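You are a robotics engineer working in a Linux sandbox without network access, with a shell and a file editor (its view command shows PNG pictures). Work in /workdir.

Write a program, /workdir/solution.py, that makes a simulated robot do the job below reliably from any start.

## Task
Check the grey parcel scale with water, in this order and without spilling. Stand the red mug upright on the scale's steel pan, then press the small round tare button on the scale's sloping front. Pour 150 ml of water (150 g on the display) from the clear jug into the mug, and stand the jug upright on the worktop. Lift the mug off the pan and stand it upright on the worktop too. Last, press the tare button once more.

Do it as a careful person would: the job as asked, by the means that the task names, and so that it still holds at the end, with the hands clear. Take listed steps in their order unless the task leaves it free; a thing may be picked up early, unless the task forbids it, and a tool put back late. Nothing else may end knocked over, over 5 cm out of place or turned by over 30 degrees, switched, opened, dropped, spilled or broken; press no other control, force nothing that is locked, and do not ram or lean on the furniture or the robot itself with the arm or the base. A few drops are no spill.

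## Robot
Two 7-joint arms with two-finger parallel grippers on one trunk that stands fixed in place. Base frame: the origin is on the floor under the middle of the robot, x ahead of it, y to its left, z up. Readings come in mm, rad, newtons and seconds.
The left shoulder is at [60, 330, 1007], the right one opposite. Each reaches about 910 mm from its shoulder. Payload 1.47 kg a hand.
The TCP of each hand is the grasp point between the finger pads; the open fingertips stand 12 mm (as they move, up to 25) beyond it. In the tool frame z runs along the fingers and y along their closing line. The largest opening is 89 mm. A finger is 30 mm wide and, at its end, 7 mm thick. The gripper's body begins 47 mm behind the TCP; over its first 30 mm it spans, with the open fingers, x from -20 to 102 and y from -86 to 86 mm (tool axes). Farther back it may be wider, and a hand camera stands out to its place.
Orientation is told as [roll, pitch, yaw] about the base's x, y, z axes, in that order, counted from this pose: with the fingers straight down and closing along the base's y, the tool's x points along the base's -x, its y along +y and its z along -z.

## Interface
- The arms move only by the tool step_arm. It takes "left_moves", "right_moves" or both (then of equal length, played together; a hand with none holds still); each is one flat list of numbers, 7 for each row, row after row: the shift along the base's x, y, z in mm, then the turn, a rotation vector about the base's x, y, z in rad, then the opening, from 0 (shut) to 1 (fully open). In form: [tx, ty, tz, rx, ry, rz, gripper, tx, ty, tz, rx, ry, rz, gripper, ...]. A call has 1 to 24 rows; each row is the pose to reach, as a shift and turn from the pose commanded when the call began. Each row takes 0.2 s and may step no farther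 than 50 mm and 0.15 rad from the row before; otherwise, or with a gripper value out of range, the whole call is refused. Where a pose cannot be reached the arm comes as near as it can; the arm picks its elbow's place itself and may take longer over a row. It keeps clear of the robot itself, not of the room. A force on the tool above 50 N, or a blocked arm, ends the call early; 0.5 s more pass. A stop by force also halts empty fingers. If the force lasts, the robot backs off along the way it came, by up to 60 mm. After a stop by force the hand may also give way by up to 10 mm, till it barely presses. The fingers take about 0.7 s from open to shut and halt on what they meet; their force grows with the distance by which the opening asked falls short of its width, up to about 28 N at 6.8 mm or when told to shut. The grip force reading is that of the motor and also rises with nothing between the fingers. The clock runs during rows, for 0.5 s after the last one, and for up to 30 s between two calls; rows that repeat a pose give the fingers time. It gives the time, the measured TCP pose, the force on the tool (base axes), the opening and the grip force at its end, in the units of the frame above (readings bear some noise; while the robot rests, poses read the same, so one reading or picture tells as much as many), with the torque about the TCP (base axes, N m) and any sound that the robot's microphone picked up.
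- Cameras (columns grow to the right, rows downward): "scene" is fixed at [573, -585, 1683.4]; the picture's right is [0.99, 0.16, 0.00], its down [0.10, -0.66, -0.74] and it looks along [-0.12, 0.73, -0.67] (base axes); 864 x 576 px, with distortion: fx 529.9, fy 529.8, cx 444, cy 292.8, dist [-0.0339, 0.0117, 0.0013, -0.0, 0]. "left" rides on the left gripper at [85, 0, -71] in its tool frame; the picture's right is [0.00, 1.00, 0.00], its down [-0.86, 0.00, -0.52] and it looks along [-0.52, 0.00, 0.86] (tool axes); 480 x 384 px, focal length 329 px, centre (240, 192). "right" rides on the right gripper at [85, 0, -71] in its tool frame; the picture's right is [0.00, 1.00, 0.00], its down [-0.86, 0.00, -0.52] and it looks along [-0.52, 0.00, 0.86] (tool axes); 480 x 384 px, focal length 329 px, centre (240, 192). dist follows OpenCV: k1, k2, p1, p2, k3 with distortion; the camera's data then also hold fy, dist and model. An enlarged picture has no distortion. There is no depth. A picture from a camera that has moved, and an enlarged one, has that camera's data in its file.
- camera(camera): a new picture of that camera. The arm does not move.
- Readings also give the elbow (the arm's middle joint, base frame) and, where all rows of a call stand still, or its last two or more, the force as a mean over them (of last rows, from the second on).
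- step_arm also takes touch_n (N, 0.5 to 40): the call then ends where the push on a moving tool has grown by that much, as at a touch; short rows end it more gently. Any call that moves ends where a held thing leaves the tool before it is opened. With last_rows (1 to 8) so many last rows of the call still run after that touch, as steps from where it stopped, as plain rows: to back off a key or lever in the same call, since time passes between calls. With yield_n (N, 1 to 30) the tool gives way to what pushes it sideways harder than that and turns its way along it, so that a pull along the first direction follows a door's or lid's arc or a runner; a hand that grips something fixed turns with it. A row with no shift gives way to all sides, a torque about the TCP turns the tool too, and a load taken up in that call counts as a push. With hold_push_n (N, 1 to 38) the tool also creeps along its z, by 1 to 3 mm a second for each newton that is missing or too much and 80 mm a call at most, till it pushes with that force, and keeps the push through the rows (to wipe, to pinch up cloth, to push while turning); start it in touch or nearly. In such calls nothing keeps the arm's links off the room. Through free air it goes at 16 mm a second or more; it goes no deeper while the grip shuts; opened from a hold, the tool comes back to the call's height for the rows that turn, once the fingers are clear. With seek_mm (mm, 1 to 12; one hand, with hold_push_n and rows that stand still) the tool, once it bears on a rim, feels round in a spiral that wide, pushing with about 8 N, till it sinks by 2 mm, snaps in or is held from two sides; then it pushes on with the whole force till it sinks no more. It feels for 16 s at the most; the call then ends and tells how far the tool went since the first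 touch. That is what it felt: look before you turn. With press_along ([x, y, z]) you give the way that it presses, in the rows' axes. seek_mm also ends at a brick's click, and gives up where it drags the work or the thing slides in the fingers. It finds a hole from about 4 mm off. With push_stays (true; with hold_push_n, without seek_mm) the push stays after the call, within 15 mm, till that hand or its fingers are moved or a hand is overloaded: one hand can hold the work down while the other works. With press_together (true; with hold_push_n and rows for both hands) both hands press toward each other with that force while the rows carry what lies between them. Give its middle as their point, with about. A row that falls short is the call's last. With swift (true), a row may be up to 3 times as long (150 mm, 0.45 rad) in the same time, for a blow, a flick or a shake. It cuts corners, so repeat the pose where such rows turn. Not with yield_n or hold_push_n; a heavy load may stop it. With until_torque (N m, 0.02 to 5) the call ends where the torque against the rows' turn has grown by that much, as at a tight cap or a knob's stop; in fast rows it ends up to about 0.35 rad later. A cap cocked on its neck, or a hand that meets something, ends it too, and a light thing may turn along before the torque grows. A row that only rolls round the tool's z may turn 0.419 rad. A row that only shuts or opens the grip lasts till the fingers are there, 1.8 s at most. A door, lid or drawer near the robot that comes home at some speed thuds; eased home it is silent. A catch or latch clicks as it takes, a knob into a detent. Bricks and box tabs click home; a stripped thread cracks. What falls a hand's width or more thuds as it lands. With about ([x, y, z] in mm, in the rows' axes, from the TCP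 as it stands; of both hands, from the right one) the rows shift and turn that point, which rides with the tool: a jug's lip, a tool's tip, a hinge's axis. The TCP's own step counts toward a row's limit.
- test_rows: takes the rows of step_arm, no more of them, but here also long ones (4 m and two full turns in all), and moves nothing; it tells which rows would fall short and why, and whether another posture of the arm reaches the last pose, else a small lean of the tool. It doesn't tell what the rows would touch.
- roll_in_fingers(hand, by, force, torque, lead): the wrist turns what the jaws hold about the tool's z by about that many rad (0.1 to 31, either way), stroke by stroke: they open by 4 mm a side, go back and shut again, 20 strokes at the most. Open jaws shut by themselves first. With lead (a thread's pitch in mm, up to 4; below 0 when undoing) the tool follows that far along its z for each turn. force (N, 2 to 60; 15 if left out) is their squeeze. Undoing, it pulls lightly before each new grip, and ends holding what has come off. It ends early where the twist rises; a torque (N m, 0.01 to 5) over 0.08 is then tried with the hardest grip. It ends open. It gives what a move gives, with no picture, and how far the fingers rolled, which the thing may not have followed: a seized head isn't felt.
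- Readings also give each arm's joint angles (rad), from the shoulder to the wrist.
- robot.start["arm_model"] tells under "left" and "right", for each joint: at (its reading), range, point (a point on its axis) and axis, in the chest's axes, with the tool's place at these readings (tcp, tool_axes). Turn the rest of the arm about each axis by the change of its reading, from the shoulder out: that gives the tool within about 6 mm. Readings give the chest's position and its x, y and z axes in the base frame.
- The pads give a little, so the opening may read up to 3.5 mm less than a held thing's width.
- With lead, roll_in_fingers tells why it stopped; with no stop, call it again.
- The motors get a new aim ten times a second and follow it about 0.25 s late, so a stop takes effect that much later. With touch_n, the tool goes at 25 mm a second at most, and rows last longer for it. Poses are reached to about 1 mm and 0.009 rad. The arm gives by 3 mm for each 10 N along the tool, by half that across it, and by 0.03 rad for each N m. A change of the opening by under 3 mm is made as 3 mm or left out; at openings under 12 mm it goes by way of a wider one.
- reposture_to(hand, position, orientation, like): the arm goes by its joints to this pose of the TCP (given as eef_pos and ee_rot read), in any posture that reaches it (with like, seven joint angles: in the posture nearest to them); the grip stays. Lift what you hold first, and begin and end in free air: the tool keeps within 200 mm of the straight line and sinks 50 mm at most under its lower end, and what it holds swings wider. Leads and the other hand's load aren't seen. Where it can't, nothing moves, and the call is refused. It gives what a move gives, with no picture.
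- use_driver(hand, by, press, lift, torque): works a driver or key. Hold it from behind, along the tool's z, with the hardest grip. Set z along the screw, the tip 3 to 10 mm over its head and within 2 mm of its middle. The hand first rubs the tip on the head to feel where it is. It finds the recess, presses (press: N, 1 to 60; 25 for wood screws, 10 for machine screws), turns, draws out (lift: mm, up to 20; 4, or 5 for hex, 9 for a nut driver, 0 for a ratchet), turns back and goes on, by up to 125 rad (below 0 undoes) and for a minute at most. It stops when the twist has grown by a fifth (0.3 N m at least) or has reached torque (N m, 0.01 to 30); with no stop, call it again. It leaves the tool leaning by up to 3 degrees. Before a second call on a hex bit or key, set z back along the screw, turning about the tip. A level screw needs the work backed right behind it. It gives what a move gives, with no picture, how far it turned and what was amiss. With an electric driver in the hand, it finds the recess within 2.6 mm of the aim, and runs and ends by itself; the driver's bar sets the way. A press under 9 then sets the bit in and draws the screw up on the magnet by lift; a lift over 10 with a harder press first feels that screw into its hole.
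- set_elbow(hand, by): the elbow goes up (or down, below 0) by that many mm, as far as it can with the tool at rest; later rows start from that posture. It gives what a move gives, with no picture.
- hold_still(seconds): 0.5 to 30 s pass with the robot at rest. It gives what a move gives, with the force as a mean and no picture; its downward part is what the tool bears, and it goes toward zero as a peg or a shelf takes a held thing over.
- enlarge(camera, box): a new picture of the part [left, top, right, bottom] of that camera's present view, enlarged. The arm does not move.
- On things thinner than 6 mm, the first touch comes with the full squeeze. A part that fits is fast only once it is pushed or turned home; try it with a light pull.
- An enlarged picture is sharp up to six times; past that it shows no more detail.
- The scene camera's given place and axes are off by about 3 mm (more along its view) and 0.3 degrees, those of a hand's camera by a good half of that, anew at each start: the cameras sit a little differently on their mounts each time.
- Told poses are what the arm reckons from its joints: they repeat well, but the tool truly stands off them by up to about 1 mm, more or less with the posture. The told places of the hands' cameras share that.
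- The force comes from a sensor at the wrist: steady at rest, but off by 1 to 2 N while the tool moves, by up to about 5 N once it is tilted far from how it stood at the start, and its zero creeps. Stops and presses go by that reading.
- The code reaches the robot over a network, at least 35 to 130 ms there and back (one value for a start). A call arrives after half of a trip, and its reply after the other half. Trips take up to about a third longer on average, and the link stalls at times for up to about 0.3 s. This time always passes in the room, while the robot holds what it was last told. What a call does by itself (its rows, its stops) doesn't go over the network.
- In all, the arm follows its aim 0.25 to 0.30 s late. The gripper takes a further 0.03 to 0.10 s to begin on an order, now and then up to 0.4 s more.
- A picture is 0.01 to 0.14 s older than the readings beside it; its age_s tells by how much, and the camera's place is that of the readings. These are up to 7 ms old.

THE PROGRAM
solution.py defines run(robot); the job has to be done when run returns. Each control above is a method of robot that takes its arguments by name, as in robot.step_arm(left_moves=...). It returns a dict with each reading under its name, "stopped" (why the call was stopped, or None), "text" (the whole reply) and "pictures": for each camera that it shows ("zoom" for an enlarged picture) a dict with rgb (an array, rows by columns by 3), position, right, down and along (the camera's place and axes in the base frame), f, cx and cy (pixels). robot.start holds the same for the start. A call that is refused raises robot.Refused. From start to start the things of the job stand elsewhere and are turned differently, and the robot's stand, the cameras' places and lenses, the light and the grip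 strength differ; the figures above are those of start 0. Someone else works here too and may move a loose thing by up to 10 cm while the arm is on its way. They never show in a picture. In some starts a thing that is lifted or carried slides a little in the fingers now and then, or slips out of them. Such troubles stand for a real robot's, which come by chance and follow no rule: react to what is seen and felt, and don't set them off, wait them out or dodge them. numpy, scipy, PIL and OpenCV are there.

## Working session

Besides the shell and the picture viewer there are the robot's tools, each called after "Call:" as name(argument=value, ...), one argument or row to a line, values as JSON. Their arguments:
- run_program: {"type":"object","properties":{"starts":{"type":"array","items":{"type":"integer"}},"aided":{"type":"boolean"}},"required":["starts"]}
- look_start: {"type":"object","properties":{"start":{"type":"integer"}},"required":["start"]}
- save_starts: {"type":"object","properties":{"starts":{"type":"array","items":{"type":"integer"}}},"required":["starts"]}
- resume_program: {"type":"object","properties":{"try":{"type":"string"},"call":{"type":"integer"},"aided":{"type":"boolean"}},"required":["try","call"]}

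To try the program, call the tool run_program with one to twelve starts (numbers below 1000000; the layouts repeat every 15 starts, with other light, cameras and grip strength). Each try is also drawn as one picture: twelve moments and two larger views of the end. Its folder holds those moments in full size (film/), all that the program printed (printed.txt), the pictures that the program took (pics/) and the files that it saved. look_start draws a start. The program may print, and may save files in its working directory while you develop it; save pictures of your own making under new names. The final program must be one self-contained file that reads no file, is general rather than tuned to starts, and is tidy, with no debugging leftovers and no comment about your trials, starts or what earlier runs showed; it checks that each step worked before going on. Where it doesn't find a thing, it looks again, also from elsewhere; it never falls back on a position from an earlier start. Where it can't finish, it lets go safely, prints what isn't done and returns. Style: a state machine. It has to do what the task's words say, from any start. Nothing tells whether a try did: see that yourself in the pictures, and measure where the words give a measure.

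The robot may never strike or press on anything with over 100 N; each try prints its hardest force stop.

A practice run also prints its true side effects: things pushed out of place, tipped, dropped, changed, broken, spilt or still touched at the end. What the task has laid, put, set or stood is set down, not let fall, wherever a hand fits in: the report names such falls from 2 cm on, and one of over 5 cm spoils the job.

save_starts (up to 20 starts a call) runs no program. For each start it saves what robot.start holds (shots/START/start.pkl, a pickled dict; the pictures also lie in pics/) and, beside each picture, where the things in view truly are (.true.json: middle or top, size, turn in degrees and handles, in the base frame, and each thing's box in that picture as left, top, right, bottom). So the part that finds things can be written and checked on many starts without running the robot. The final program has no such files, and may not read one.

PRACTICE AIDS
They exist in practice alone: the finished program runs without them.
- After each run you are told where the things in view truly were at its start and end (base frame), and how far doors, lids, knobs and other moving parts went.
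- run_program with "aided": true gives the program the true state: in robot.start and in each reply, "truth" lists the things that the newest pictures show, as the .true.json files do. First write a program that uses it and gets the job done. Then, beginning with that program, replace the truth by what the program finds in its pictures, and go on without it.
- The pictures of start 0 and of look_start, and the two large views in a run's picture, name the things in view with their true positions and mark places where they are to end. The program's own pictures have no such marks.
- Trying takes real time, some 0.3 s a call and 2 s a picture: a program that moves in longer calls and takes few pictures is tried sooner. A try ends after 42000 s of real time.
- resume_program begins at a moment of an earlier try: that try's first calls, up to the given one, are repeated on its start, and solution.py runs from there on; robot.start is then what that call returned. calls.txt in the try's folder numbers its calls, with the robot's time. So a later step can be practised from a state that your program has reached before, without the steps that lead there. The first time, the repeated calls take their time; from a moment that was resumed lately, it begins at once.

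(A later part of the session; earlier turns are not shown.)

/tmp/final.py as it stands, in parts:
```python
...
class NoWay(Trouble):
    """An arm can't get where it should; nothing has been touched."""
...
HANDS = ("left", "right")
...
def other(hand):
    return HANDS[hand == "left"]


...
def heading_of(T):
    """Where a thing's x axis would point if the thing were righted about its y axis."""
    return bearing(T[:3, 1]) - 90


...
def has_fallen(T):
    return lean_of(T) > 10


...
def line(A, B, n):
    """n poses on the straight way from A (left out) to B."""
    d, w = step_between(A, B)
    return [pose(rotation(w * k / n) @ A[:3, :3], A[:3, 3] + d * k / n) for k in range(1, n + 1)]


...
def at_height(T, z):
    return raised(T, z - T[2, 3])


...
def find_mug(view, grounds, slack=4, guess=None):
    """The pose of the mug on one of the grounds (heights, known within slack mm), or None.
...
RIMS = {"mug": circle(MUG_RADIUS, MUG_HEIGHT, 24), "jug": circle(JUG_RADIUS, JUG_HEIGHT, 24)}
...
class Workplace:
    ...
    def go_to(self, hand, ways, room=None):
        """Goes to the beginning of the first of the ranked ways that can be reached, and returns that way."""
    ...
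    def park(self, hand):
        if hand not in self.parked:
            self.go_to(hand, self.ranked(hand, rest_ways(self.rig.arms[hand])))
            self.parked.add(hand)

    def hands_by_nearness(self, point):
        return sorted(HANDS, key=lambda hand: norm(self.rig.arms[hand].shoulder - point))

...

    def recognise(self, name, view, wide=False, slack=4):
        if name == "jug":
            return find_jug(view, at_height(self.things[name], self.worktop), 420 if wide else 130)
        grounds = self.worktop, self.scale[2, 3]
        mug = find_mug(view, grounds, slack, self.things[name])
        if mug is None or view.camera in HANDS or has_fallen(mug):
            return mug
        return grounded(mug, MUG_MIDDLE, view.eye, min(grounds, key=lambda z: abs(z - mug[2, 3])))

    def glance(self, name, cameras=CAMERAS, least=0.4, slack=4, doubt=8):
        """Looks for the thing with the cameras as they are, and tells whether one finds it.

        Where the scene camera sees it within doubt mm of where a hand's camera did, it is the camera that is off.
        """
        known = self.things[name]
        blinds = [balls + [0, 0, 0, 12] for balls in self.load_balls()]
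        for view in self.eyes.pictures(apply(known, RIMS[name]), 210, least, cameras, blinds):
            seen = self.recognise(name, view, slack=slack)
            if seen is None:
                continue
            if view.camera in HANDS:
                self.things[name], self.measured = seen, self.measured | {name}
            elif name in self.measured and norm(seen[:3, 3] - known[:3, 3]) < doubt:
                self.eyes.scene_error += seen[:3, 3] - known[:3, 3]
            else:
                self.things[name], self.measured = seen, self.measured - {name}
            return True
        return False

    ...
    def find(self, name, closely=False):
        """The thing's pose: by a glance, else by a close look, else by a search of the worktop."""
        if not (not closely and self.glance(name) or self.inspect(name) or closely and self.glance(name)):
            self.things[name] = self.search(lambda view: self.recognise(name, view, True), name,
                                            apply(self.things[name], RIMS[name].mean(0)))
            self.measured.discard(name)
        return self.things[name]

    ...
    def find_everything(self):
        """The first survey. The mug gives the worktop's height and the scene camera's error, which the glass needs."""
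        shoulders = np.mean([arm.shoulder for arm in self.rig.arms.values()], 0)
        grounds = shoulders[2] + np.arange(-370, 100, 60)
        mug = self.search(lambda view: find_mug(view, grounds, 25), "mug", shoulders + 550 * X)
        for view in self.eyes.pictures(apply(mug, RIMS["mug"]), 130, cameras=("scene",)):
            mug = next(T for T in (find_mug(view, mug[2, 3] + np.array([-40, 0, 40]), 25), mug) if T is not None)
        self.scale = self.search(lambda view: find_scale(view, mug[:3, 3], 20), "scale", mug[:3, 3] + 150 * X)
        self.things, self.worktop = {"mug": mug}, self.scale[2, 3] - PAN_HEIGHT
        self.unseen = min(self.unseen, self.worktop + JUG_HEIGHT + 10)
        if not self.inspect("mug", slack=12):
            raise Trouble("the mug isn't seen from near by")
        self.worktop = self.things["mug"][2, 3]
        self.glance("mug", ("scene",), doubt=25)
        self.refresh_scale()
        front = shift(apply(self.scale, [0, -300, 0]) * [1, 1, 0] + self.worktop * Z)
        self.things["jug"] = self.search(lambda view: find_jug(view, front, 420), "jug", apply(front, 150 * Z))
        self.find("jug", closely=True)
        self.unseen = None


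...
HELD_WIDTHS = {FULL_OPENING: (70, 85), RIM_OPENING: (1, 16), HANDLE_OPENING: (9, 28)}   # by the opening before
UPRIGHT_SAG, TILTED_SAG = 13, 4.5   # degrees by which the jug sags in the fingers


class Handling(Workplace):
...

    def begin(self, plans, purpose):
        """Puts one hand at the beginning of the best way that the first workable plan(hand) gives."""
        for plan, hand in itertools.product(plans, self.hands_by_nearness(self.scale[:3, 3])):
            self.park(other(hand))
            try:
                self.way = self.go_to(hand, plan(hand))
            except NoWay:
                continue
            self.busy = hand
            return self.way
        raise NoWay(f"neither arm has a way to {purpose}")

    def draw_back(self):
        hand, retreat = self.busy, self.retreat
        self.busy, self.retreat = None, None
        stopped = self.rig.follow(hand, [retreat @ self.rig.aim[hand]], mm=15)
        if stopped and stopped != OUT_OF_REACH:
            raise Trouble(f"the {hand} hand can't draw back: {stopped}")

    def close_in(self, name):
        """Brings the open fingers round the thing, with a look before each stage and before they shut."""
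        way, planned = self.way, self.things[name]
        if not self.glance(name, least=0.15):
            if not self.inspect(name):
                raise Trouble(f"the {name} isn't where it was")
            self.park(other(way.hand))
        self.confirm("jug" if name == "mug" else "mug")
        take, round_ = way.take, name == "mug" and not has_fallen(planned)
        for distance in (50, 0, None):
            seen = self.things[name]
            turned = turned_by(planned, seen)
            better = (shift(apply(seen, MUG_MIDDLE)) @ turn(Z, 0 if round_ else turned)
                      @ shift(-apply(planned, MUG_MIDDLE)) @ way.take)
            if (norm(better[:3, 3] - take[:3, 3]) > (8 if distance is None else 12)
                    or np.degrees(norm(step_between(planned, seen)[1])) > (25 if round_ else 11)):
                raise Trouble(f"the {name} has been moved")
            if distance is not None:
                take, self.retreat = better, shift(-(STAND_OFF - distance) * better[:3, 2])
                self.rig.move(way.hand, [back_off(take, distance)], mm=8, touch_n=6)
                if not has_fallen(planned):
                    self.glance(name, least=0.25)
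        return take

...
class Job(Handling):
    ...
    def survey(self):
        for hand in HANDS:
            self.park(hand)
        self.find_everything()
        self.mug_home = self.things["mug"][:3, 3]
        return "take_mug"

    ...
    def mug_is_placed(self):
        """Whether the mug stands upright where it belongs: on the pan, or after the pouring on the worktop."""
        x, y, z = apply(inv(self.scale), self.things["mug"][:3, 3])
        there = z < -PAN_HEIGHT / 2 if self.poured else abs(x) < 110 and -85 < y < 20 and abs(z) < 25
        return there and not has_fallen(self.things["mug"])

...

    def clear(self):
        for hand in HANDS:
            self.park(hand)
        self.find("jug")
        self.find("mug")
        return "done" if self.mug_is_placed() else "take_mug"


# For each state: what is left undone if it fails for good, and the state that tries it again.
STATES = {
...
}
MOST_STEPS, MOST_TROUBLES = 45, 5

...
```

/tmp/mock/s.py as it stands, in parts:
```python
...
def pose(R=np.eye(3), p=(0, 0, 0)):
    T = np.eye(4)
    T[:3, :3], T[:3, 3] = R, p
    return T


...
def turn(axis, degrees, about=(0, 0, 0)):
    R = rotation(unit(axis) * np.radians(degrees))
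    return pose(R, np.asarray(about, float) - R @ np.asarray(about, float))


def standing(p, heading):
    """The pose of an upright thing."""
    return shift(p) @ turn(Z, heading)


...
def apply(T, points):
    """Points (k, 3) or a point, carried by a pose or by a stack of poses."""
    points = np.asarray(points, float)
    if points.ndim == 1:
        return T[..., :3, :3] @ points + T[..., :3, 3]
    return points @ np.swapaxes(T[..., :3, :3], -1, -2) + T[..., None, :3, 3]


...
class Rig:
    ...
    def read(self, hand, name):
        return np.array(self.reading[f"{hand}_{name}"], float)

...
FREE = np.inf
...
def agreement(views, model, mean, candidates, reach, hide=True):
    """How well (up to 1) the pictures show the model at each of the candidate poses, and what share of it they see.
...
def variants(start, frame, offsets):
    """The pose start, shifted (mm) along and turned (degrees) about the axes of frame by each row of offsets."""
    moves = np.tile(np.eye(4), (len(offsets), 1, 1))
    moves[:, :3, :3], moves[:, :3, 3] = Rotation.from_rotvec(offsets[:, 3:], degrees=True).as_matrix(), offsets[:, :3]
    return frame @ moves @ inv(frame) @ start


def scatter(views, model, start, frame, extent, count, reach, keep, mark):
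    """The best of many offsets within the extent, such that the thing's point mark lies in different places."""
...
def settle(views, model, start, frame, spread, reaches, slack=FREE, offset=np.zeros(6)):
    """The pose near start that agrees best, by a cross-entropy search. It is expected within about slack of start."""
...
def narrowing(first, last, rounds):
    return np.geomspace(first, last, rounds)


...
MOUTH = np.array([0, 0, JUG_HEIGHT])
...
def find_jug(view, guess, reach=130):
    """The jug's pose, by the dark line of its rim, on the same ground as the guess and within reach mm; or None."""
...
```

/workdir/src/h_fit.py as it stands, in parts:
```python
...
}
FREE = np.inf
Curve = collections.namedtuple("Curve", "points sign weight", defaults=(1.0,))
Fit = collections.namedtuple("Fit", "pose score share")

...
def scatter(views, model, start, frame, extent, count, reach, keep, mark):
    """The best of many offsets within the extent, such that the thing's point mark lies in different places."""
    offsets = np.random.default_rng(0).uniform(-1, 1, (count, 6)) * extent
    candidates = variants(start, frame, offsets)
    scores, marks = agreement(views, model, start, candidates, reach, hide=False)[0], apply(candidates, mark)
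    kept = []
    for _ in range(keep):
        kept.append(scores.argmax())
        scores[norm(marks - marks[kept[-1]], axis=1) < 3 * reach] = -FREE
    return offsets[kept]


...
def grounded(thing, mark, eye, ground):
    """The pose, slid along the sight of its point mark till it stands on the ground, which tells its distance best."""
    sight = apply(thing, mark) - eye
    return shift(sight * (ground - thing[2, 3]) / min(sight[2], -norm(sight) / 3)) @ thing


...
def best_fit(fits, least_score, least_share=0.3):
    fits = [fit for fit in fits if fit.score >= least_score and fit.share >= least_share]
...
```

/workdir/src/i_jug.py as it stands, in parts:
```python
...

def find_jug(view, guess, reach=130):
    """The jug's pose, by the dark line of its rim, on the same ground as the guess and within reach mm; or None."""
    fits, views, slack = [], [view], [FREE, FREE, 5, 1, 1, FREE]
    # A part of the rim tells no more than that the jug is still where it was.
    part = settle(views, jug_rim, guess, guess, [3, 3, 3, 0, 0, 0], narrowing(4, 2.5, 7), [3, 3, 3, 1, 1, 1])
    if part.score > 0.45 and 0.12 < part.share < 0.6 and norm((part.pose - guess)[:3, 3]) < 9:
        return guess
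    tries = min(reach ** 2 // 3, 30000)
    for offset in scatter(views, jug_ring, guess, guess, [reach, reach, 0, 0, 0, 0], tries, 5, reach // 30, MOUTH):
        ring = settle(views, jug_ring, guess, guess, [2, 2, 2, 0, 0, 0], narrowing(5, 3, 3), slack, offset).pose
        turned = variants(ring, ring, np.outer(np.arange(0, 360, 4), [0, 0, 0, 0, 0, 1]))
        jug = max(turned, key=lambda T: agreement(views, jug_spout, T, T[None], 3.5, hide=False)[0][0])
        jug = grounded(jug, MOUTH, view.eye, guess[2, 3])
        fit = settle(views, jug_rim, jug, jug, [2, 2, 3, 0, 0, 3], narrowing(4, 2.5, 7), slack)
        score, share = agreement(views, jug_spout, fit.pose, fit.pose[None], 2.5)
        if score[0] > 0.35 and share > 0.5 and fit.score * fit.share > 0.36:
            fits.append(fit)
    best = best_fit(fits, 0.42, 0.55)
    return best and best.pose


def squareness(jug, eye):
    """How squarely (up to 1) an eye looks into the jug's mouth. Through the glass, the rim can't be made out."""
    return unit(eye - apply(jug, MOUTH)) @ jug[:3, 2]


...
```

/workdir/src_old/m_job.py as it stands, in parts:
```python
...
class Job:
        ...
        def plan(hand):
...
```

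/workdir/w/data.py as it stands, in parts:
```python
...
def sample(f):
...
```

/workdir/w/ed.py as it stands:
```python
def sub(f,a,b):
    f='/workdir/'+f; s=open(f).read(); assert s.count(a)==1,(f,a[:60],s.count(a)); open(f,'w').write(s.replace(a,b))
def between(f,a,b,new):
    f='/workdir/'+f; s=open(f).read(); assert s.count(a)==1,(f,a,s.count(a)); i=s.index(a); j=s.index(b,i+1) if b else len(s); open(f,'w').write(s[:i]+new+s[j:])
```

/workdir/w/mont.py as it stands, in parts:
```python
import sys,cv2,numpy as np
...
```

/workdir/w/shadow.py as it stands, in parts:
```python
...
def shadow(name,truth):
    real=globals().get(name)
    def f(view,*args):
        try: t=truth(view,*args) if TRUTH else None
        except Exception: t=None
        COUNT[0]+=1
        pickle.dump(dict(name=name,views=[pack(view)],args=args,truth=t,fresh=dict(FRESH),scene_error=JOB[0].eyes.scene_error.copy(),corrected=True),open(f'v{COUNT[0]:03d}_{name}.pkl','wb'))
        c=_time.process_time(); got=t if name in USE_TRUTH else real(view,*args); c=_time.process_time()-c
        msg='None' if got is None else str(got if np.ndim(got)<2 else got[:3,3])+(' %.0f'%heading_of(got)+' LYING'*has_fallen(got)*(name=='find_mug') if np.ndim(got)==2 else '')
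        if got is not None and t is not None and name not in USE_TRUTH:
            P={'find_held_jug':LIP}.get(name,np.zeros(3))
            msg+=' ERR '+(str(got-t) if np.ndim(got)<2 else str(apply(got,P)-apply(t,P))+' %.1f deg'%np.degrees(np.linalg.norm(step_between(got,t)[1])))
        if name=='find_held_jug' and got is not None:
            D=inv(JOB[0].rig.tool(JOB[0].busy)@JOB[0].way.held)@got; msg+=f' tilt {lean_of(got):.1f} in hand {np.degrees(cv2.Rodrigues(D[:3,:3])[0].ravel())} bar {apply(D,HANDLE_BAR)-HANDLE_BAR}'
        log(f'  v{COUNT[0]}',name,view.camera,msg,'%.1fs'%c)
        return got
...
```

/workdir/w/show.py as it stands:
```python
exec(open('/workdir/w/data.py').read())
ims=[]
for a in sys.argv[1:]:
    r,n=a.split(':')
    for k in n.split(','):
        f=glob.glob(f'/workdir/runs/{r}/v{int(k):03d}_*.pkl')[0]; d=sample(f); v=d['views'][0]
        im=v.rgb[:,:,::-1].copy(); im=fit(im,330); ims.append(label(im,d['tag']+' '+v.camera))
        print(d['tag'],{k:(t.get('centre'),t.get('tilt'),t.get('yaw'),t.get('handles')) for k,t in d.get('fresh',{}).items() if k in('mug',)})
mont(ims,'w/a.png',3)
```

View /workdir/w/b.png

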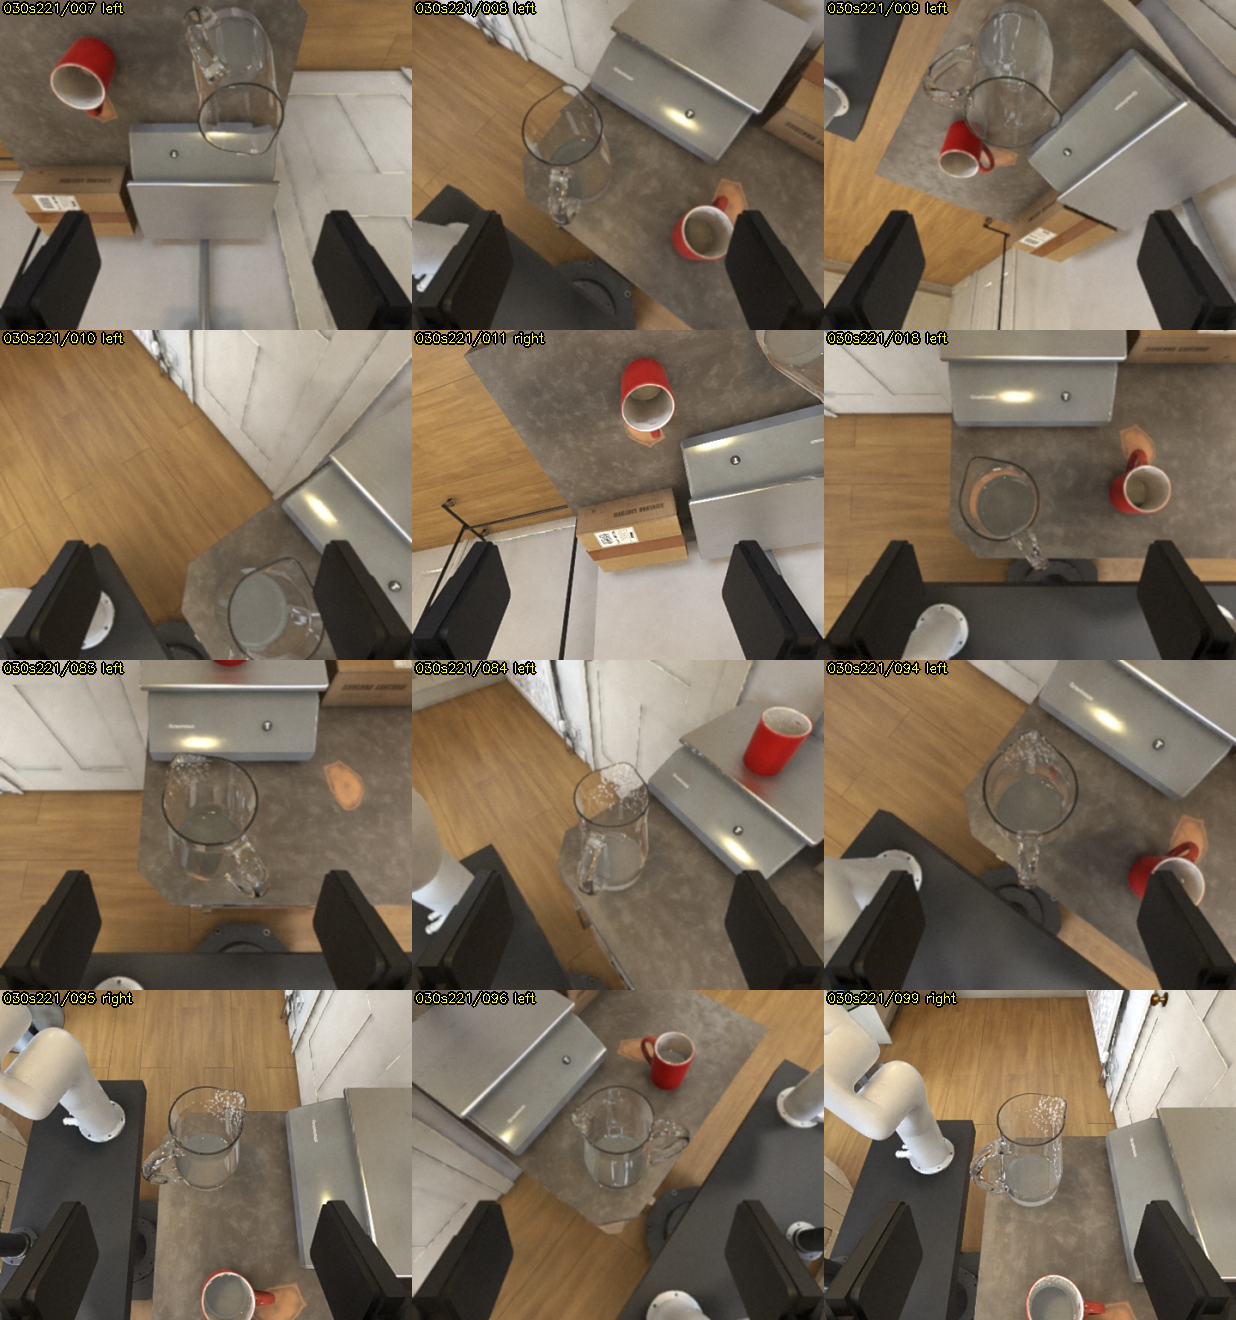

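View /workdir/w/a.png

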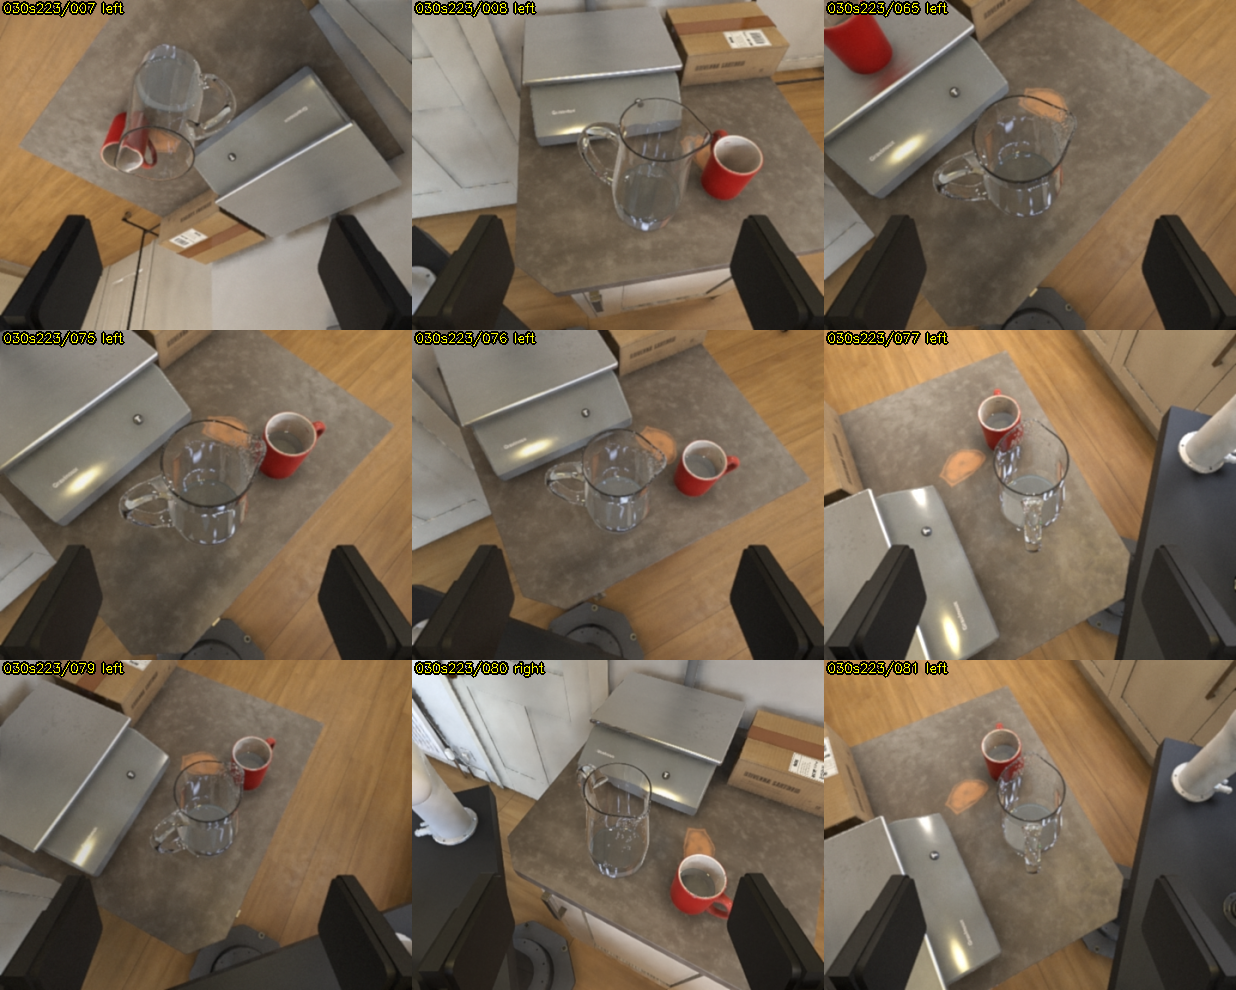

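```bash
cd /workdir; cat w/dev.py | head -20; cat > w/t_fj3.py <<'EOF'
exec(open('/workdir/w/data.py').read())
TR={221:((333,139),-148,(328,138),-146,80),223:((446,39),111,(445,39),110,60)}
for s,ns in ((221,(6,7,8,9,10,17,18,82,83,84,87,93,94,95,96,97,98,99)),(223,(6,7,8,20,23,24,64,65,68,74,75,76,77,78,79,80,81))):
  for n in ns:
    d=sample(glob.glob(f'runs/030_start{s}/v{n:03d}_*.pkl')[0]); v=d['views'][0]; a=TR[s]; c,h=(a[0],a[1]) if n<a[4] else (a[2],a[3])
    T=standing(np.array([*c,910.])-24*apply(turn(Z,h),X),h)
    f=settle([v],jug_rim,T,T,[2,2,3,0,0,2],narrowing(4,2.5,7),[FREE,FREE,5,1,1,FREE]); sp=agreement([v],jug_spout,f.pose,f.pose[None],2.5)
    g,reach=d['args'][0],(d['args'][1] if len(d['args'])>1 else 130); tries=min(reach**2//3,30000)
    offs=scatter([v],jug_ring,g,g,[reach,reach,0,0,0,0],tries,5,reach//30,MOUTH); P=variants(g,g,offs)
    dist=norm(P[:,:2,3]-f.pose[:2,3],axis=1)
    r5=agreement([v],jug_ring,g,np.array([f.pose,*P]),5,hide=False)[0]
    print(d['tag'],v.camera,reach,'true: score %.2f share %.2f spout %.2f/%.2f'%(f.score,f.share,sp[0][0],sp[1]),f.pose[:3,3]-T[:3,3],'| nearest start %.0f rank %d'%(dist.min(),dist.argmin()),'ring5 true %.2f best %.2f'%(r5[0],r5[1]),'FOUND' if find_jug(v,g,reach) is not None else '')
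EOF
timeout 200 python3 w/t_fj3.py
```

```text
import sys,glob,json,pickle,time
sys.path.insert(0,'/workdir/w')
from mont import mont
import tools
from tools import load,true,dirv,rect
src=''.join(open(f).read() for f in sorted(glob.glob('/workdir/src/[a-z]_*.py')))
exec(compile(src,'SRC','exec'))
def start(s): return pickle.load(open(f'/workdir/shots/{s}/start.pkl','rb'))
def true_poses(T):
    out={}
    if 'parcel scale pan' in T: p=T['parcel scale pan']; out['scale']=standing(p['top'],p['yaw'])
    if 'mug' in T: m=T['mug']; out['mug']=standing(np.array(m['centre'])-19*dirv(m['yaw'])-[0,0,47.3],m['yaw'])
    if 'water jug' in T: j=T['water jug']; out['jug']=standing(np.array(j['centre'])-24*dirv(j['yaw'])-[0,0,105],j['yaw'])
    return out
030s221/006 scene 420 true: score 0.46 share 0.80 spout 0.45/1.00 [ 0.6  1.9 -2.1] | nearest start 356 rank 1 ring5 true 0.16 best 0.17 
030s221/007 left 420 true: score 0.71 share 1.00 spout 0.51/1.00 [-0.2 -0.6  0. ] | nearest start 155 rank 12 ring5 true 0.45 best 0.16 
030s221/008 left 420 true: score 0.85 share 1.00 spout 0.78/1.00 [-0.7 -0.4  0.2] | nearest start 111 rank 5 ring5 true 0.56 best 0.09 
030s221/009 left 420 true: score 0.60 share 1.00 spout 0.72/1.00 [-0.1 -0.6 -1.2] | nearest start 95 rank 10 ring5 true 0.37 best 0.17 
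030s221/010 left 420 true: score 0.78 share 0.66 spout 0.78/0.73 [ 0.4 -0.1 -1. ] | nearest start 124 rank 0 ring5 true 0.35 best 0.15 
030s221/017 scene 420 true: score 0.41 share 0.82 spout 0.46/1.00 [ 0.5  2.  -2.3] | nearest start 136 rank 13 ring5 true 0.23 best 0.14 
030s221/018 left 420 true: score 0.86 share 1.00 spout 0.82/1.00 [-0.1  0.6 -2.4] | nearest start 5 rank 0 ring5 true 0.60 best 0.22 FOUND
030s221/082 scene 130 true: score 0.50 share 1.00 spout 0.17/1.00 [-0.1 -6.   0.9] | nearest start 1 rank 0 ring5 true 0.42 best 0.40 
030s221/083 left 130 true: score 0.66 share 1.00 spout 0.33/1.00 [-0.2  0.   0.5] | nearest start 2 rank 0 ring5 true 0.53 best 0.30 
030s221/084 left 130 true: score 0.75 share 1.00 spout 0.83/1.00 [-0.3  0.3 -0.1] | nearest start 2 rank 0 ring5 true 0.50 best 0.23 FOUND
030s221/087 scene 130 true: score 0.50 share 1.00 spout 0.14/1.00 [ 0.  -6.1  1.1] | nearest start 3 rank 0 ring5 true 0.43 best 0.36 
030s221/093 scene 130 true: score 0.51 share 1.00 spout 0.16/1.00 [-1.4 -4.9  2.4] | nearest start 5 rank 0 ring5 true 0.44 best 0.43 
030s221/094 left 130 true: score 0.69 share 1.00 spout 0.24/1.00 [ 0.4  0.4 -1.3] | nearest start 1 rank 0 ring5 true 0.65 best 0.64 
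030s221/095 right 130 true: score 0.70 share 1.00 spout 0.28/1.00 [1.1 0.3 2.6] | nearest start 2 rank 0 ring5 true 0.69 best 0.59 
030s221/096 left 130 true: score 0.48 share 1.00 spout 0.03/1.00 [0.  1.1 1.5] | nearest start 1 rank 0 ring5 true 0.42 best 0.34 
030s221/097 scene 420 true: score 0.38 share 1.00 spout -0.07/1.00 [ 0.2 -9.9  5.6] | nearest start 7 rank 0 ring5 true 0.35 best 0.27 
030s221/098 left 420 true: score 0.49 share 1.00 spout 0.11/1.00 [-1.   0.2  1.1] | nearest start 3 rank 0 ring5 true 0.54 best 0.38 
030s221/099 right 420 true: score 0.87 share 1.00 spout 0.66/1.00 [ 1.  -1.2  4.4] | nearest start 4 rank 0 ring5 true 0.76 best 0.61 FOUND
030s223/006 scene 420 true: score 0.39 share 0.92 spout 0.32/1.00 [-8.7  3.  -1.9] | nearest start 4 rank 1 ring5 true -0.05 best 0.20 
030s223/007 left 420 true: score 0.43 share 1.00 spout 0.31/1.00 [-1.7 -0.2  3.2] | nearest start 96 rank 13 ring5 true -0.00 best 0.18 
030s223/008 left 420 true: score 0.74 share 1.00 spout 0.62/1.00 [ 0.8  1.  -1.6] | nearest start 4 rank 0 ring5 true 0.20 best 0.27 FOUND
030s223/020 scene 130 true: score 0.31 share 1.00 spout 0.26/1.00 [-3.3 -0.3 -0.8] | nearest start 3 rank 1 ring5 true 0.17 best 0.18 
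030s223/023 scene 130 true: score 0.32 share 1.00 spout 0.29/1.00 [-4.6 -1.   0.9] | nearest start 2 rank 0 ring5 true 0.16 best 0.19 
030s223/024 scene 130 true: score 0.49 share 1.00 spout 0.29/1.00 [-5.2 -0.7 -0.2] | nearest start 5 rank 0 ring5 true 0.33 best 0.21 
030s223/064 scene 130 true: score 0.23 share 1.00 spout 0.04/1.00 [-5.7  0.3 -0.8] | nearest start 2 rank 1 ring5 true 0.15 best 0.18 
030s223/065 left 130 true: score 0.71 share 1.00 spout 0.40/1.00 [ 1.   0.9 -2.1] | nearest start 2 rank 0 ring5 true 0.61 best 0.57 FOUND
030s223/068 scene 130 true: score 0.25 share 1.00 spout 0.03/1.00 [-5.4 -0.4 -0.8] | nearest start 5 rank 0 ring5 true 0.18 best 0.18 
030s223/074 scene 130 true: score 0.24 share 1.00 spout 0.00/1.00 [-2.1  0.9 -1.8] | nearest start 4 rank 0 ring5 true 0.17 best 0.17 
030s223/075 left 130 true: score 0.54 share 1.00 spout 0.13/1.00 [ 1.2  0.7 -1.7] | nearest start 3 rank 0 ring5 true 0.47 best 0.35 
030s223/076 left 130 true: score 0.46 share 1.00 spout 0.12/1.00 [ 1.1  1.6 -3.7] | nearest start 4 rank 0 ring5 true 0.32 best 0.19 
030s223/077 left 130 true: score 0.54 share 1.00 spout 0.40/1.00 [1.8 2.5 4. ] | nearest start 2 rank 0 ring5 true 0.49 best 0.47 
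030s223/078 scene 420 true: score 0.19 share 1.00 spout -0.08/1.00 [0.4 0.4 0.3] | nearest start 3 rank 0 ring5 true 0.17 best 0.17 
030s223/079 left 420 true: score 0.61 share 1.00 spout 0.14/1.00 [ 0.9  0.7 -1.8] | nearest start 4 rank 0 ring5 true 0.61 best 0.45 
030s223/080 right 420 true: score 0.73 share 1.00 spout 0.20/1.00 [0.4 1.9 2.2] | nearest start 2 rank 0 ring5 true 0.64 best 0.39 
030s223/081 left 420 true: score 0.56 share 1.00 spout 0.38/1.00 [2.  2.7 4.4] | nearest start 2 rank 0 ring5 true 0.55 best 0.47 FOUND
```

```bash
cd /workdir; grep -n "reposture" runs/030_start221/calls.txt | cut -c1-420; awk '$0 ~ /^ *(9[0-9]|10[0-9]|11[0-9])/' runs/030_start221/calls.txt | cut -c1-110 | head -40; grep -h "reposture" runs/0[23]*/printed.txt | sed 's/.*reposture/reposture/' | awk '{print $NF}' | sort -n | awk '{a[NR]=$1} END{print NR, a[int(NR*.5)], a[int(NR*.9)], a[NR-5],a[NR-4],a[NR-3],a[NR-2],a[NR-1],a[NR]}'; grep -l REFUSED runs/0[123]*/printed.txt
```

```text
84:84 139.3 s reposture_to
85:85 143.0 s reposture_to
87:87 147.7 s reposture_to
88:88 149.8 s reposture_to
201:201 270.5 s reposture_to
90 150.9 s enlarge
91 151.2 s enlarge
92 154.1 s step_arm
93 154.2 s enlarge
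94 157.0 s step_arm
95 157.1 s enlarge
96 158.5 s step_arm
97 163.4 s step_arm
98 164.5 s hold_still
99 170.0 s step_arm
100 170.1 s enlarge
101 172.8 s step_arm
102 177.7 s step_arm
103 181.1 s step_arm
104 185.9 s step_arm
105 186.0 s enlarge
106 189.9 s step_arm
107 193.4 s step_arm
108 197.0 s step_arm
109 201.9 s step_arm
110 202.0 s enlarge
111 204.2 s step_arm
112 204.3 s enlarge
113 205.8 s step_arm
114 205.9 s enlarge
115 206.8 s step_arm
116 206.9 s enlarge
117 207.8 s step_arm
118 207.9 s enlarge
119 208.7 s step_arm
75 0.03 0.45 0.67 1.38 1.77 1.78 1.82 3.16
runs/030_start221/printed.txt
```

View /workdir/runs/030_start221/film.png

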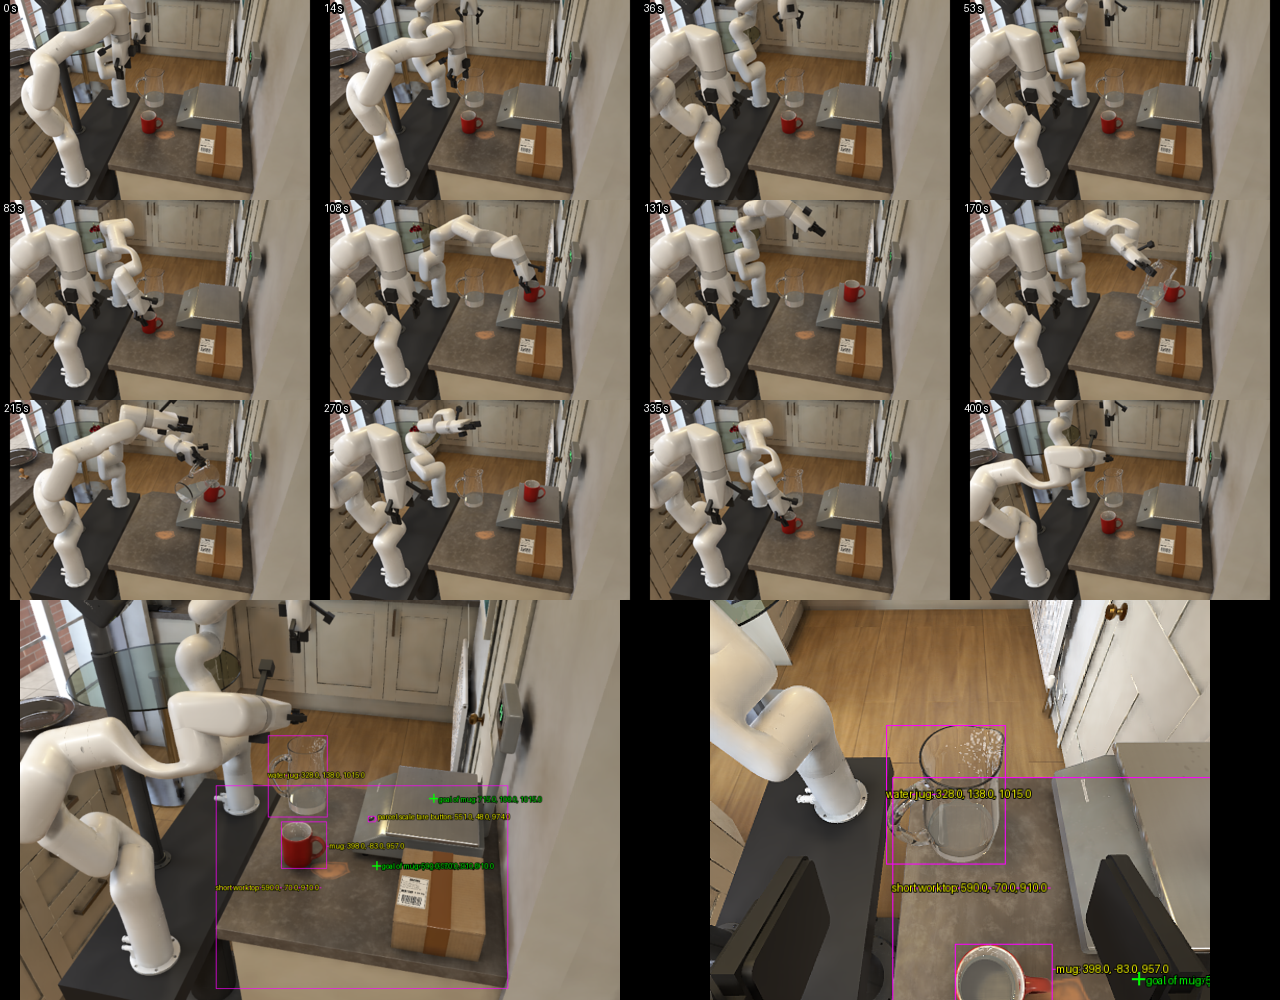

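```bash
cd /workdir; cp -r src src_bak_030; cat > /tmp/g.py <<'EOF'
import numpy as np
from scipy.spatial import cKDTree
from scipy.stats import qmc
r=np.random.default_rng(1).uniform(.05,.95,(200000,2))
for N in (133,833,900,4033,5633,30000):
    k=np.arange(N)[:,None]
    print(N,*['%s %.2f'%(n,cKDTree(p).query(r)[0].max()*N**.5) for n,p in (('rand',np.random.default_rng(0).uniform(0,1,(N,6))[:,:2]),('halton',qmc.Halton(2,scramble=False).random(N)),('sqrt',k*np.sqrt([2,3])%1),('r2',k*[0.7548776662,0.5698402910]%1))])
EOF
python3 /tmp/g.py
cat > /tmp/e3.py <<'EOF'
import sys; sys.path.insert(0,'/workdir/w')
from ed import *
sub('src/h_fit.py','''    offsets = np.random.default_rng(0).uniform(-1, 1, (count, 6)) * extent
''','''    offsets = (2 * ((0.5 + np.outer(np.arange(count), EVEN_STRIDES)) % 1) - 1) * extent
''')
sub('src/h_fit.py','''FREE = np.inf
''','''FREE = np.inf
EVEN_STRIDES = np.array([0.7548776662, 0.5698402910, *np.sqrt([2, 3, 7, 11])])  # their multiples leave no holes
''')
between('src/i_jug.py','def find_jug(','def squareness(','''def find_jug(view, guess, known=True):
    """The jug's pose, by the dark line of its rim, on the same ground as the guess; or None.

    With known, the guess is where the jug was last. Near there it keeps its heading if drops hide the spout's line.
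    """
    views, slack, reach = [view], [FREE, FREE, 5, 1, 1, FREE], 130 if known else 420
    # A part of the rim tells no more than that the jug is still where it was.
    part = settle(views, jug_rim, guess, guess, [3, 3, 3, 0, 0, 0], narrowing(4, 2.5, 7), [3, 3, 3, 1, 1, 1])
    if known and part.score > 0.45 and 0.12 < part.share < 0.6 and norm((part.pose - guess)[:3, 3]) < 9:
        return guess
    fits, spoutless, tries = [], [], min(reach ** 2 // 3, 30000)
    for offset in scatter(views, jug_ring, guess, guess, [reach, reach, 0, 0, 0, 0], tries, 5, reach // 30, MOUTH):
        ring = settle(views, jug_ring, guess, guess, [2, 2, 2, 0, 0, 0], narrowing(5, 3, 3), slack, offset).pose
        ring = grounded(ring, MOUTH, view.eye, guess[2, 3])
        turned = variants(ring, ring, np.outer(np.arange(0, 360, 4), [0, 0, 0, 0, 0, 1]))
        jug = max(turned, key=lambda T: agreement(views, jug_spout, T, T[None], 3.5, hide=False)[0][0])
        fit = settle(views, jug_rim, jug, jug, [2, 2, 3, 0, 0, 3], narrowing(4, 2.5, 7), slack)
        score, share = agreement(views, jug_spout, fit.pose, fit.pose[None], 2.5)
        if score[0] > 0.35 and share > 0.5 and fit.score * fit.share > 0.36:
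            fits.append(fit)
        elif known and norm((ring - guess)[:3, 3]) < 35:
            spoutless.append(settle(views, jug_rim, ring, ring, [2, 2, 3, 0, 0, 0], narrowing(4, 2.5, 7), slack))
    best = best_fit(fits, 0.42, 0.55) or best_fit(spoutless, 0.44, 0.75)
    return best and best.pose


''')
between('src/m_job.py','    def recognise(','    def glance(','''    def recognise(self, name, view, wide=False, slack=4):
        if name == "jug":
            return find_jug(view, at_height(self.things[name], self.worktop), known=not wide)
        return find_mug(view, (self.worktop, self.scale[2, 3]), slack, self.things[name])

''')
sub('src/m_job.py','''                self.things[name], self.measured = seen, self.measured | {name}
            elif name in self.measured and''','''                self.things[name], self.measured = seen, self.measured | {name}
                return True
            if abs(seen[2, 3] - known[2, 3]) < 25 and not has_fallen(seen) and not has_fallen(known):
                seen = grounded(seen, RIMS[name].mean(0), view.eye, known[2, 3])
            if name in self.measured and''')
sub('src/m_job.py','find_jug(view, front, 420)','find_jug(view, front, known=False)')
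between('src/m_job.py','    def begin(','    def draw_back(','''    def begin(self, plans, purpose):
        """Puts one hand at the beginning of the best way that the first workable plan(hand) gives."""
        def offers(plan):
            """The nearer hand's ways at once if they are easy, else those of both hands in the order of their cost."""
            awkward = []
            for hand in self.hands_by_nearness(self.scale[:3, 3]):
                self.park(other(hand))
                ways = plan(hand)
                if ways and ways[0].cost < AWKWARD_COST:
                    yield ways
                elif ways:
                    awkward.append(ways)
            yield from sorted(awkward, key=lambda ways: ways[0].cost)

        for ways in itertools.chain.from_iterable(map(offers, plans)):
            hand = ways[0].hand
            self.park(other(hand))
            with contextlib.suppress(NoWay):
                self.way, self.busy = self.go_to(hand, ways), hand
                return self.way
        raise NoWay(f"neither arm has a way to {purpose}")

''')
sub('src/m_job.py','''UPRIGHT_SAG, TILTED_SAG = 13, 4.5   # degrees by which the jug sags in the fingers
''','''UPRIGHT_SAG, TILTED_SAG = 13, 4.5   # degrees by which the jug sags in the fingers
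AWKWARD_COST = 4.5                  # of a way that runs close to obstacles or to the joints' ends
''')
sub('src/m_job.py','(25 if round_ else 11)','(16 if round_ else 11)')
sub('src/m_job.py','MOST_STEPS, MOST_TROUBLES = 45, 5','MOST_STEPS, MOST_TROUBLES = 60, 7')
between('src/m_job.py','    def clear(self):','# For each state','''    def clear(self):
        self.park_both()
        self.find("jug")
        self.find("mug")
        self.park_both()
        return "done" if self.mug_is_placed() else "take_mug"


''')
sub('src/m_job.py','''        for hand in HANDS:
            self.park(hand)
        self.find_everything()''','''        self.park_both()
        self.find_everything()''')
sub('src/m_job.py','''    def hands_by_nearness(''','''    def park_both(self):
        for hand in HANDS:
            self.park(hand)

    def hands_by_nearness(''')
sub('w/shadow.py','''    def f(view,*args):
''','''    def f(view,*args,**kw):
        args=(*args,*kw.values())
''')
EOF
python3 /tmp/e3.py; python3 w/final.py /tmp/final.py
cat > w/t_fj4.py <<'EOF'
exec(open('/workdir/w/data.py').read())
# all find_jug samples of the unaided runs, with their own guesses: what is found now against the last close sighting
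import collections
rows=collections.Counter()
for run in sorted(glob.glob('runs/0[23][0-9]_start2??')):
    res=[]
    for f in sorted(glob.glob(run+'/v*_find_jug.pkl')):
        d=sample(f); v=d['views'][0]; a=d['args']; known=len(a)<2 or a[1] in(130,True)
        res.append((d['tag'],v.camera,known,find_jug(v,a[0],known),int(f.split('/')[-1][1:4])))
    print(run[5:],' '.join('%d%s%s:%s'%(n,c[0],'' if k else 'W','-' if r is None else '%.0f,%.0f/%.0f'%(*r[:2,3],heading_of(r)%360)) for t,c,k,r,n in res))
EOF
timeout 400 python3 w/t_fj4.py
```

```text
133 rand 1.28 halton 1.11 sqrt 1.24 r2 1.02
833 rand 1.65 halton 1.10 sqrt 1.34 r2 0.72
900 rand 1.68 halton 1.02 sqrt 1.35 r2 0.75
4033 rand 1.86 halton 1.13 sqrt 0.96 r2 0.78
5633 rand 1.79 halton 1.12 sqrt 0.88 r2 0.89
30000 rand 1.82 halton 1.22 sqrt 0.99 r2 0.85
2004 lines; long: [] while: 0
unused local laid_mugs {'arm'}
undefined set()
029_start210 6sW:- 7lW:388,155/166 8l:389,155/166 11s:- 18l:390,155/166 19s:390,156/165 21s:390,155/166 22s:390,155/166 93s:389,157/164 96s:389,155/164 102s:388,156/165
029_start211 6sW:420,1/46 7lW:425,-3/39 8r:422,-2/40 11s:421,-2/44 18r:424,-3/41 19s:425,-5/44 21s:424,-4/44 22s:424,-3/44 58s:424,-2/42 61s:423,-2/42 67s:423,-1/41
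029_start212 6sW:500,103/200 7l:506,102/198 10s:501,102/200 17l:507,102/198 18s:501,105/201 20s:503,99/201 21s:507,101/200 63s:501,101/202 66s:503,100/203 72s:503,103/202
029_start213 6sW:- 7lW:493,38/54 8l:493,39/54 11s:494,44/54 18l:494,39/53 19s:494,37/54 21s:494,39/53 22s:494,39/53 57s:- 58l:490,42/51 61s:491,41/51 67s:491,42/51 68l:490,43/51
029_start215 6sW:572,181/112 7l:571,183/112 10s:571,183/112 17l:571,183/112 18s:571,182/112 20s:570,182/112 21s:571,182/110 62s:565,181/108 65s:564,180/108 71s:567,178/108
029_start216 6sW:- 7lW:378,115/6 8l:378,114/5 15s:378,114/4 22l:377,114/5 23s:377,112/4 25s:376,112/5 26s:378,113/4 74s:- 75l:380,118/5 78s:- 84s:- 85l:381,118/358
030_start218 6sW:408,-30/112 7r:407,-31/113 10s:408,-31/113 14s:407,-30/111 21r:406,-30/114 22s:406,-33/113 24s:406,-34/110 25s:406,-31/112 69s:387,-43/114 70r:390,-42/106 73s:388,-49/105 79s:388,-49/105 80r:389,-42/106
030_start219 6sW:292,93/23 7lW:293,92/22 8l:293,92/21 11s:294,90/21 18l:292,92/22 19s:296,91/21 21s:294,91/22 22s:294,90/21 77s:299,87/27 80s:299,85/28 86s:298,85/28
030_start221 6sW:353,155/209 7lW:353,151/213 8lW:353,151/213 9lW:353,151/213 10lW:354,152/212 11rW:- 17sW:- 18lW:353,152/213 19l:353,152/214 22s:354,154/209 29l:353,151/212 30s:353,148/208 32s:353,144/210 33s:352,155/207 82s:348,144/212 83l:348,151/212 84l:348,152/214 87s:349,141/214 93s:347,144/214 94l:348,152/214 95r:349,152/214 96l:348,152/214 97sW:- 98lW:- 99rW:349,151/215
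030_start222 6sW:430,113/232 7l:427,115/227 10s:429,114/226 17l:427,115/226 18s:436,110/9 21l:427,115/227 22s:443,106/226 23l:427,115/226 25s:433,112/228 26s:427,115/229 52s:- 53l:- 54l:422,116/234 57s:427,113/236 63s:431,114/236
030_start223 6sW:- 7lW:- 8lW:455,18/110 9l:455,17/110 12s:447,19/110 19l:456,16/112 20s:- 21l:456,17/112 23s:- 24s:450,16/112 64s:- 65l:454,17/110 68s:- 74s:- 75l:454,17/110 76l:- 77l:455,19/110 78sW:- 79lW:- 80rW:- 81lW:455,19/113
030_start224 6sW:507,18/140 7l:502,20/141 10s:505,19/140 17l:502,19/141 18s:503,16/140 20s:505,16/140 21s:502,20/140 60s:505,14/138 63s:504,15/138 69s:504,17/137
```

```bash
cd /workdir; cat > /tmp/e4.py <<'EOF'
import sys; sys.path.insert(0,'/workdir/w')
from ed import *
sub('src/i_jug.py','''        turned = variants(ring, ring, np.outer(np.arange(0, 360, 4), [0, 0, 0, 0, 0, 1]))
        jug = max(turned, key=lambda T: agreement(views, jug_spout, T, T[None], 3.5, hide=False)[0][0])
''','''        unmoved = known and norm((ring - guess)[:3, 3]) < 35
        turned = variants(ring, ring, np.outer(np.arange(0, 360, 4), [0, 0, 0, 0, 0, 1]))
        spouts = [agreement(views, jug_spout, T, T[None], 3.5, hide=False)[0][0] for T in turned]
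        jug = turned[np.argmax(spouts + 0.08 * unmoved * turned[:, :3, 0] @ guess[:3, 0])]
''')
sub('src/i_jug.py','''        elif known and norm((ring - guess)[:3, 3]) < 35:
''','''        elif unmoved:
''')
EOF
python3 /tmp/e4.py
sed -i 's/find_jug(v,a\[0\],known),int/(lambda r:r if r is None or v.camera!="scene" else grounded(r,MOUTH,v.eye,a[0][2,3]))(find_jug(v,a[0],known)),int/' w/t_fj4.py; timeout 400 python3 w/t_fj4.py; timeout 100 python3 w/show.py 030_start222:18,22,25,52,53,57 >/dev/null
```

```text
029_start210 6sW:- 7lW:388,155/166 8l:389,155/166 11s:- 18l:390,155/166 19s:389,158/165 21s:389,157/166 22s:389,156/166 93s:388,159/164 96s:387,158/164 102s:387,158/165
029_start211 6sW:421,-1/46 7lW:425,-3/39 8r:422,-2/40 11s:421,-1/44 18r:424,-3/41 19s:423,-3/44 21s:423,-3/44 22s:423,-2/44 58s:421,1/42 61s:421,1/41 67s:421,1/41
029_start212 6sW:502,102/200 7l:506,102/198 10s:501,102/200 17l:507,102/198 18s:501,105/201 20s:503,99/201 21s:507,101/200 63s:501,101/202 66s:501,101/203 72s:504,103/202
029_start213 6sW:- 7lW:493,38/54 8l:493,39/54 11s:494,42/54 18l:494,39/53 19s:494,38/54 21s:494,37/53 22s:494,38/53 57s:- 58l:490,42/51 61s:491,41/51 67s:491,41/51 68l:490,43/51
029_start215 6sW:570,185/112 7l:571,183/112 10s:570,186/112 17l:571,183/112 18s:571,184/112 20s:569,184/112 21s:571,182/110 62s:564,183/108 65s:563,183/108 71s:565,181/108
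029_start216 6sW:- 7lW:378,115/6 8l:378,114/5 15s:378,114/4 22l:377,114/5 23s:377,112/4 25s:376,112/5 26s:375,115/4 74s:- 75l:380,118/359 78s:- 84s:- 85l:381,118/358
030_start218 6sW:408,-30/112 7r:407,-31/113 10s:408,-30/113 14s:406,-29/111 21r:406,-30/114 22s:405,-31/113 24s:405,-31/110 25s:405,-28/112 69s:387,-43/114 70r:390,-42/106 73s:386,-44/105 79s:386,-44/105 80r:389,-42/106
030_start219 6sW:291,94/23 7lW:293,92/22 8l:293,92/21 11s:291,94/21 18l:292,92/22 19s:295,92/21 21s:294,92/22 22s:293,92/21 77s:298,90/27 80s:296,91/28 86s:294,91/28
030_start221 6sW:355,151/209 7lW:353,151/213 8lW:353,151/213 9lW:353,151/213 10lW:354,152/212 11rW:- 17sW:- 18lW:353,152/213 19l:353,152/214 22s:355,151/209 29l:353,151/212 30s:353,148/208 32s:352,148/210 33s:352,154/207 82s:347,148/212 83l:348,151/212 84l:348,152/214 87s:347,148/214 93s:345,152/214 94l:348,152/214 95r:349,152/214 96l:348,152/214 97sW:- 98lW:- 99rW:349,151/215
030_start222 6sW:425,116/232 7l:427,115/227 10s:424,117/226 17l:427,115/226 18s:430,113/226 21l:427,115/227 22s:433,112/227 23l:427,115/226 25s:434,112/228 26s:427,116/229 52s:- 53l:- 54l:422,116/234 57s:421,117/236 63s:430,114/236
030_start223 6sW:- 7lW:- 8lW:455,18/110 9l:455,17/110 12s:450,19/110 19l:456,16/112 20s:- 21l:456,17/112 23s:- 24s:451,15/112 64s:- 65l:454,17/110 68s:- 74s:- 75l:454,17/110 76l:- 77l:455,19/110 78sW:- 79lW:- 80rW:- 81lW:455,19/113
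030_start224 6sW:501,21/140 7l:502,20/141 10s:501,21/140 17l:502,19/141 18s:499,18/140 20s:504,16/140 21s:502,19/140 60s:503,16/138 63s:503,16/138 69s:503,17/137
```

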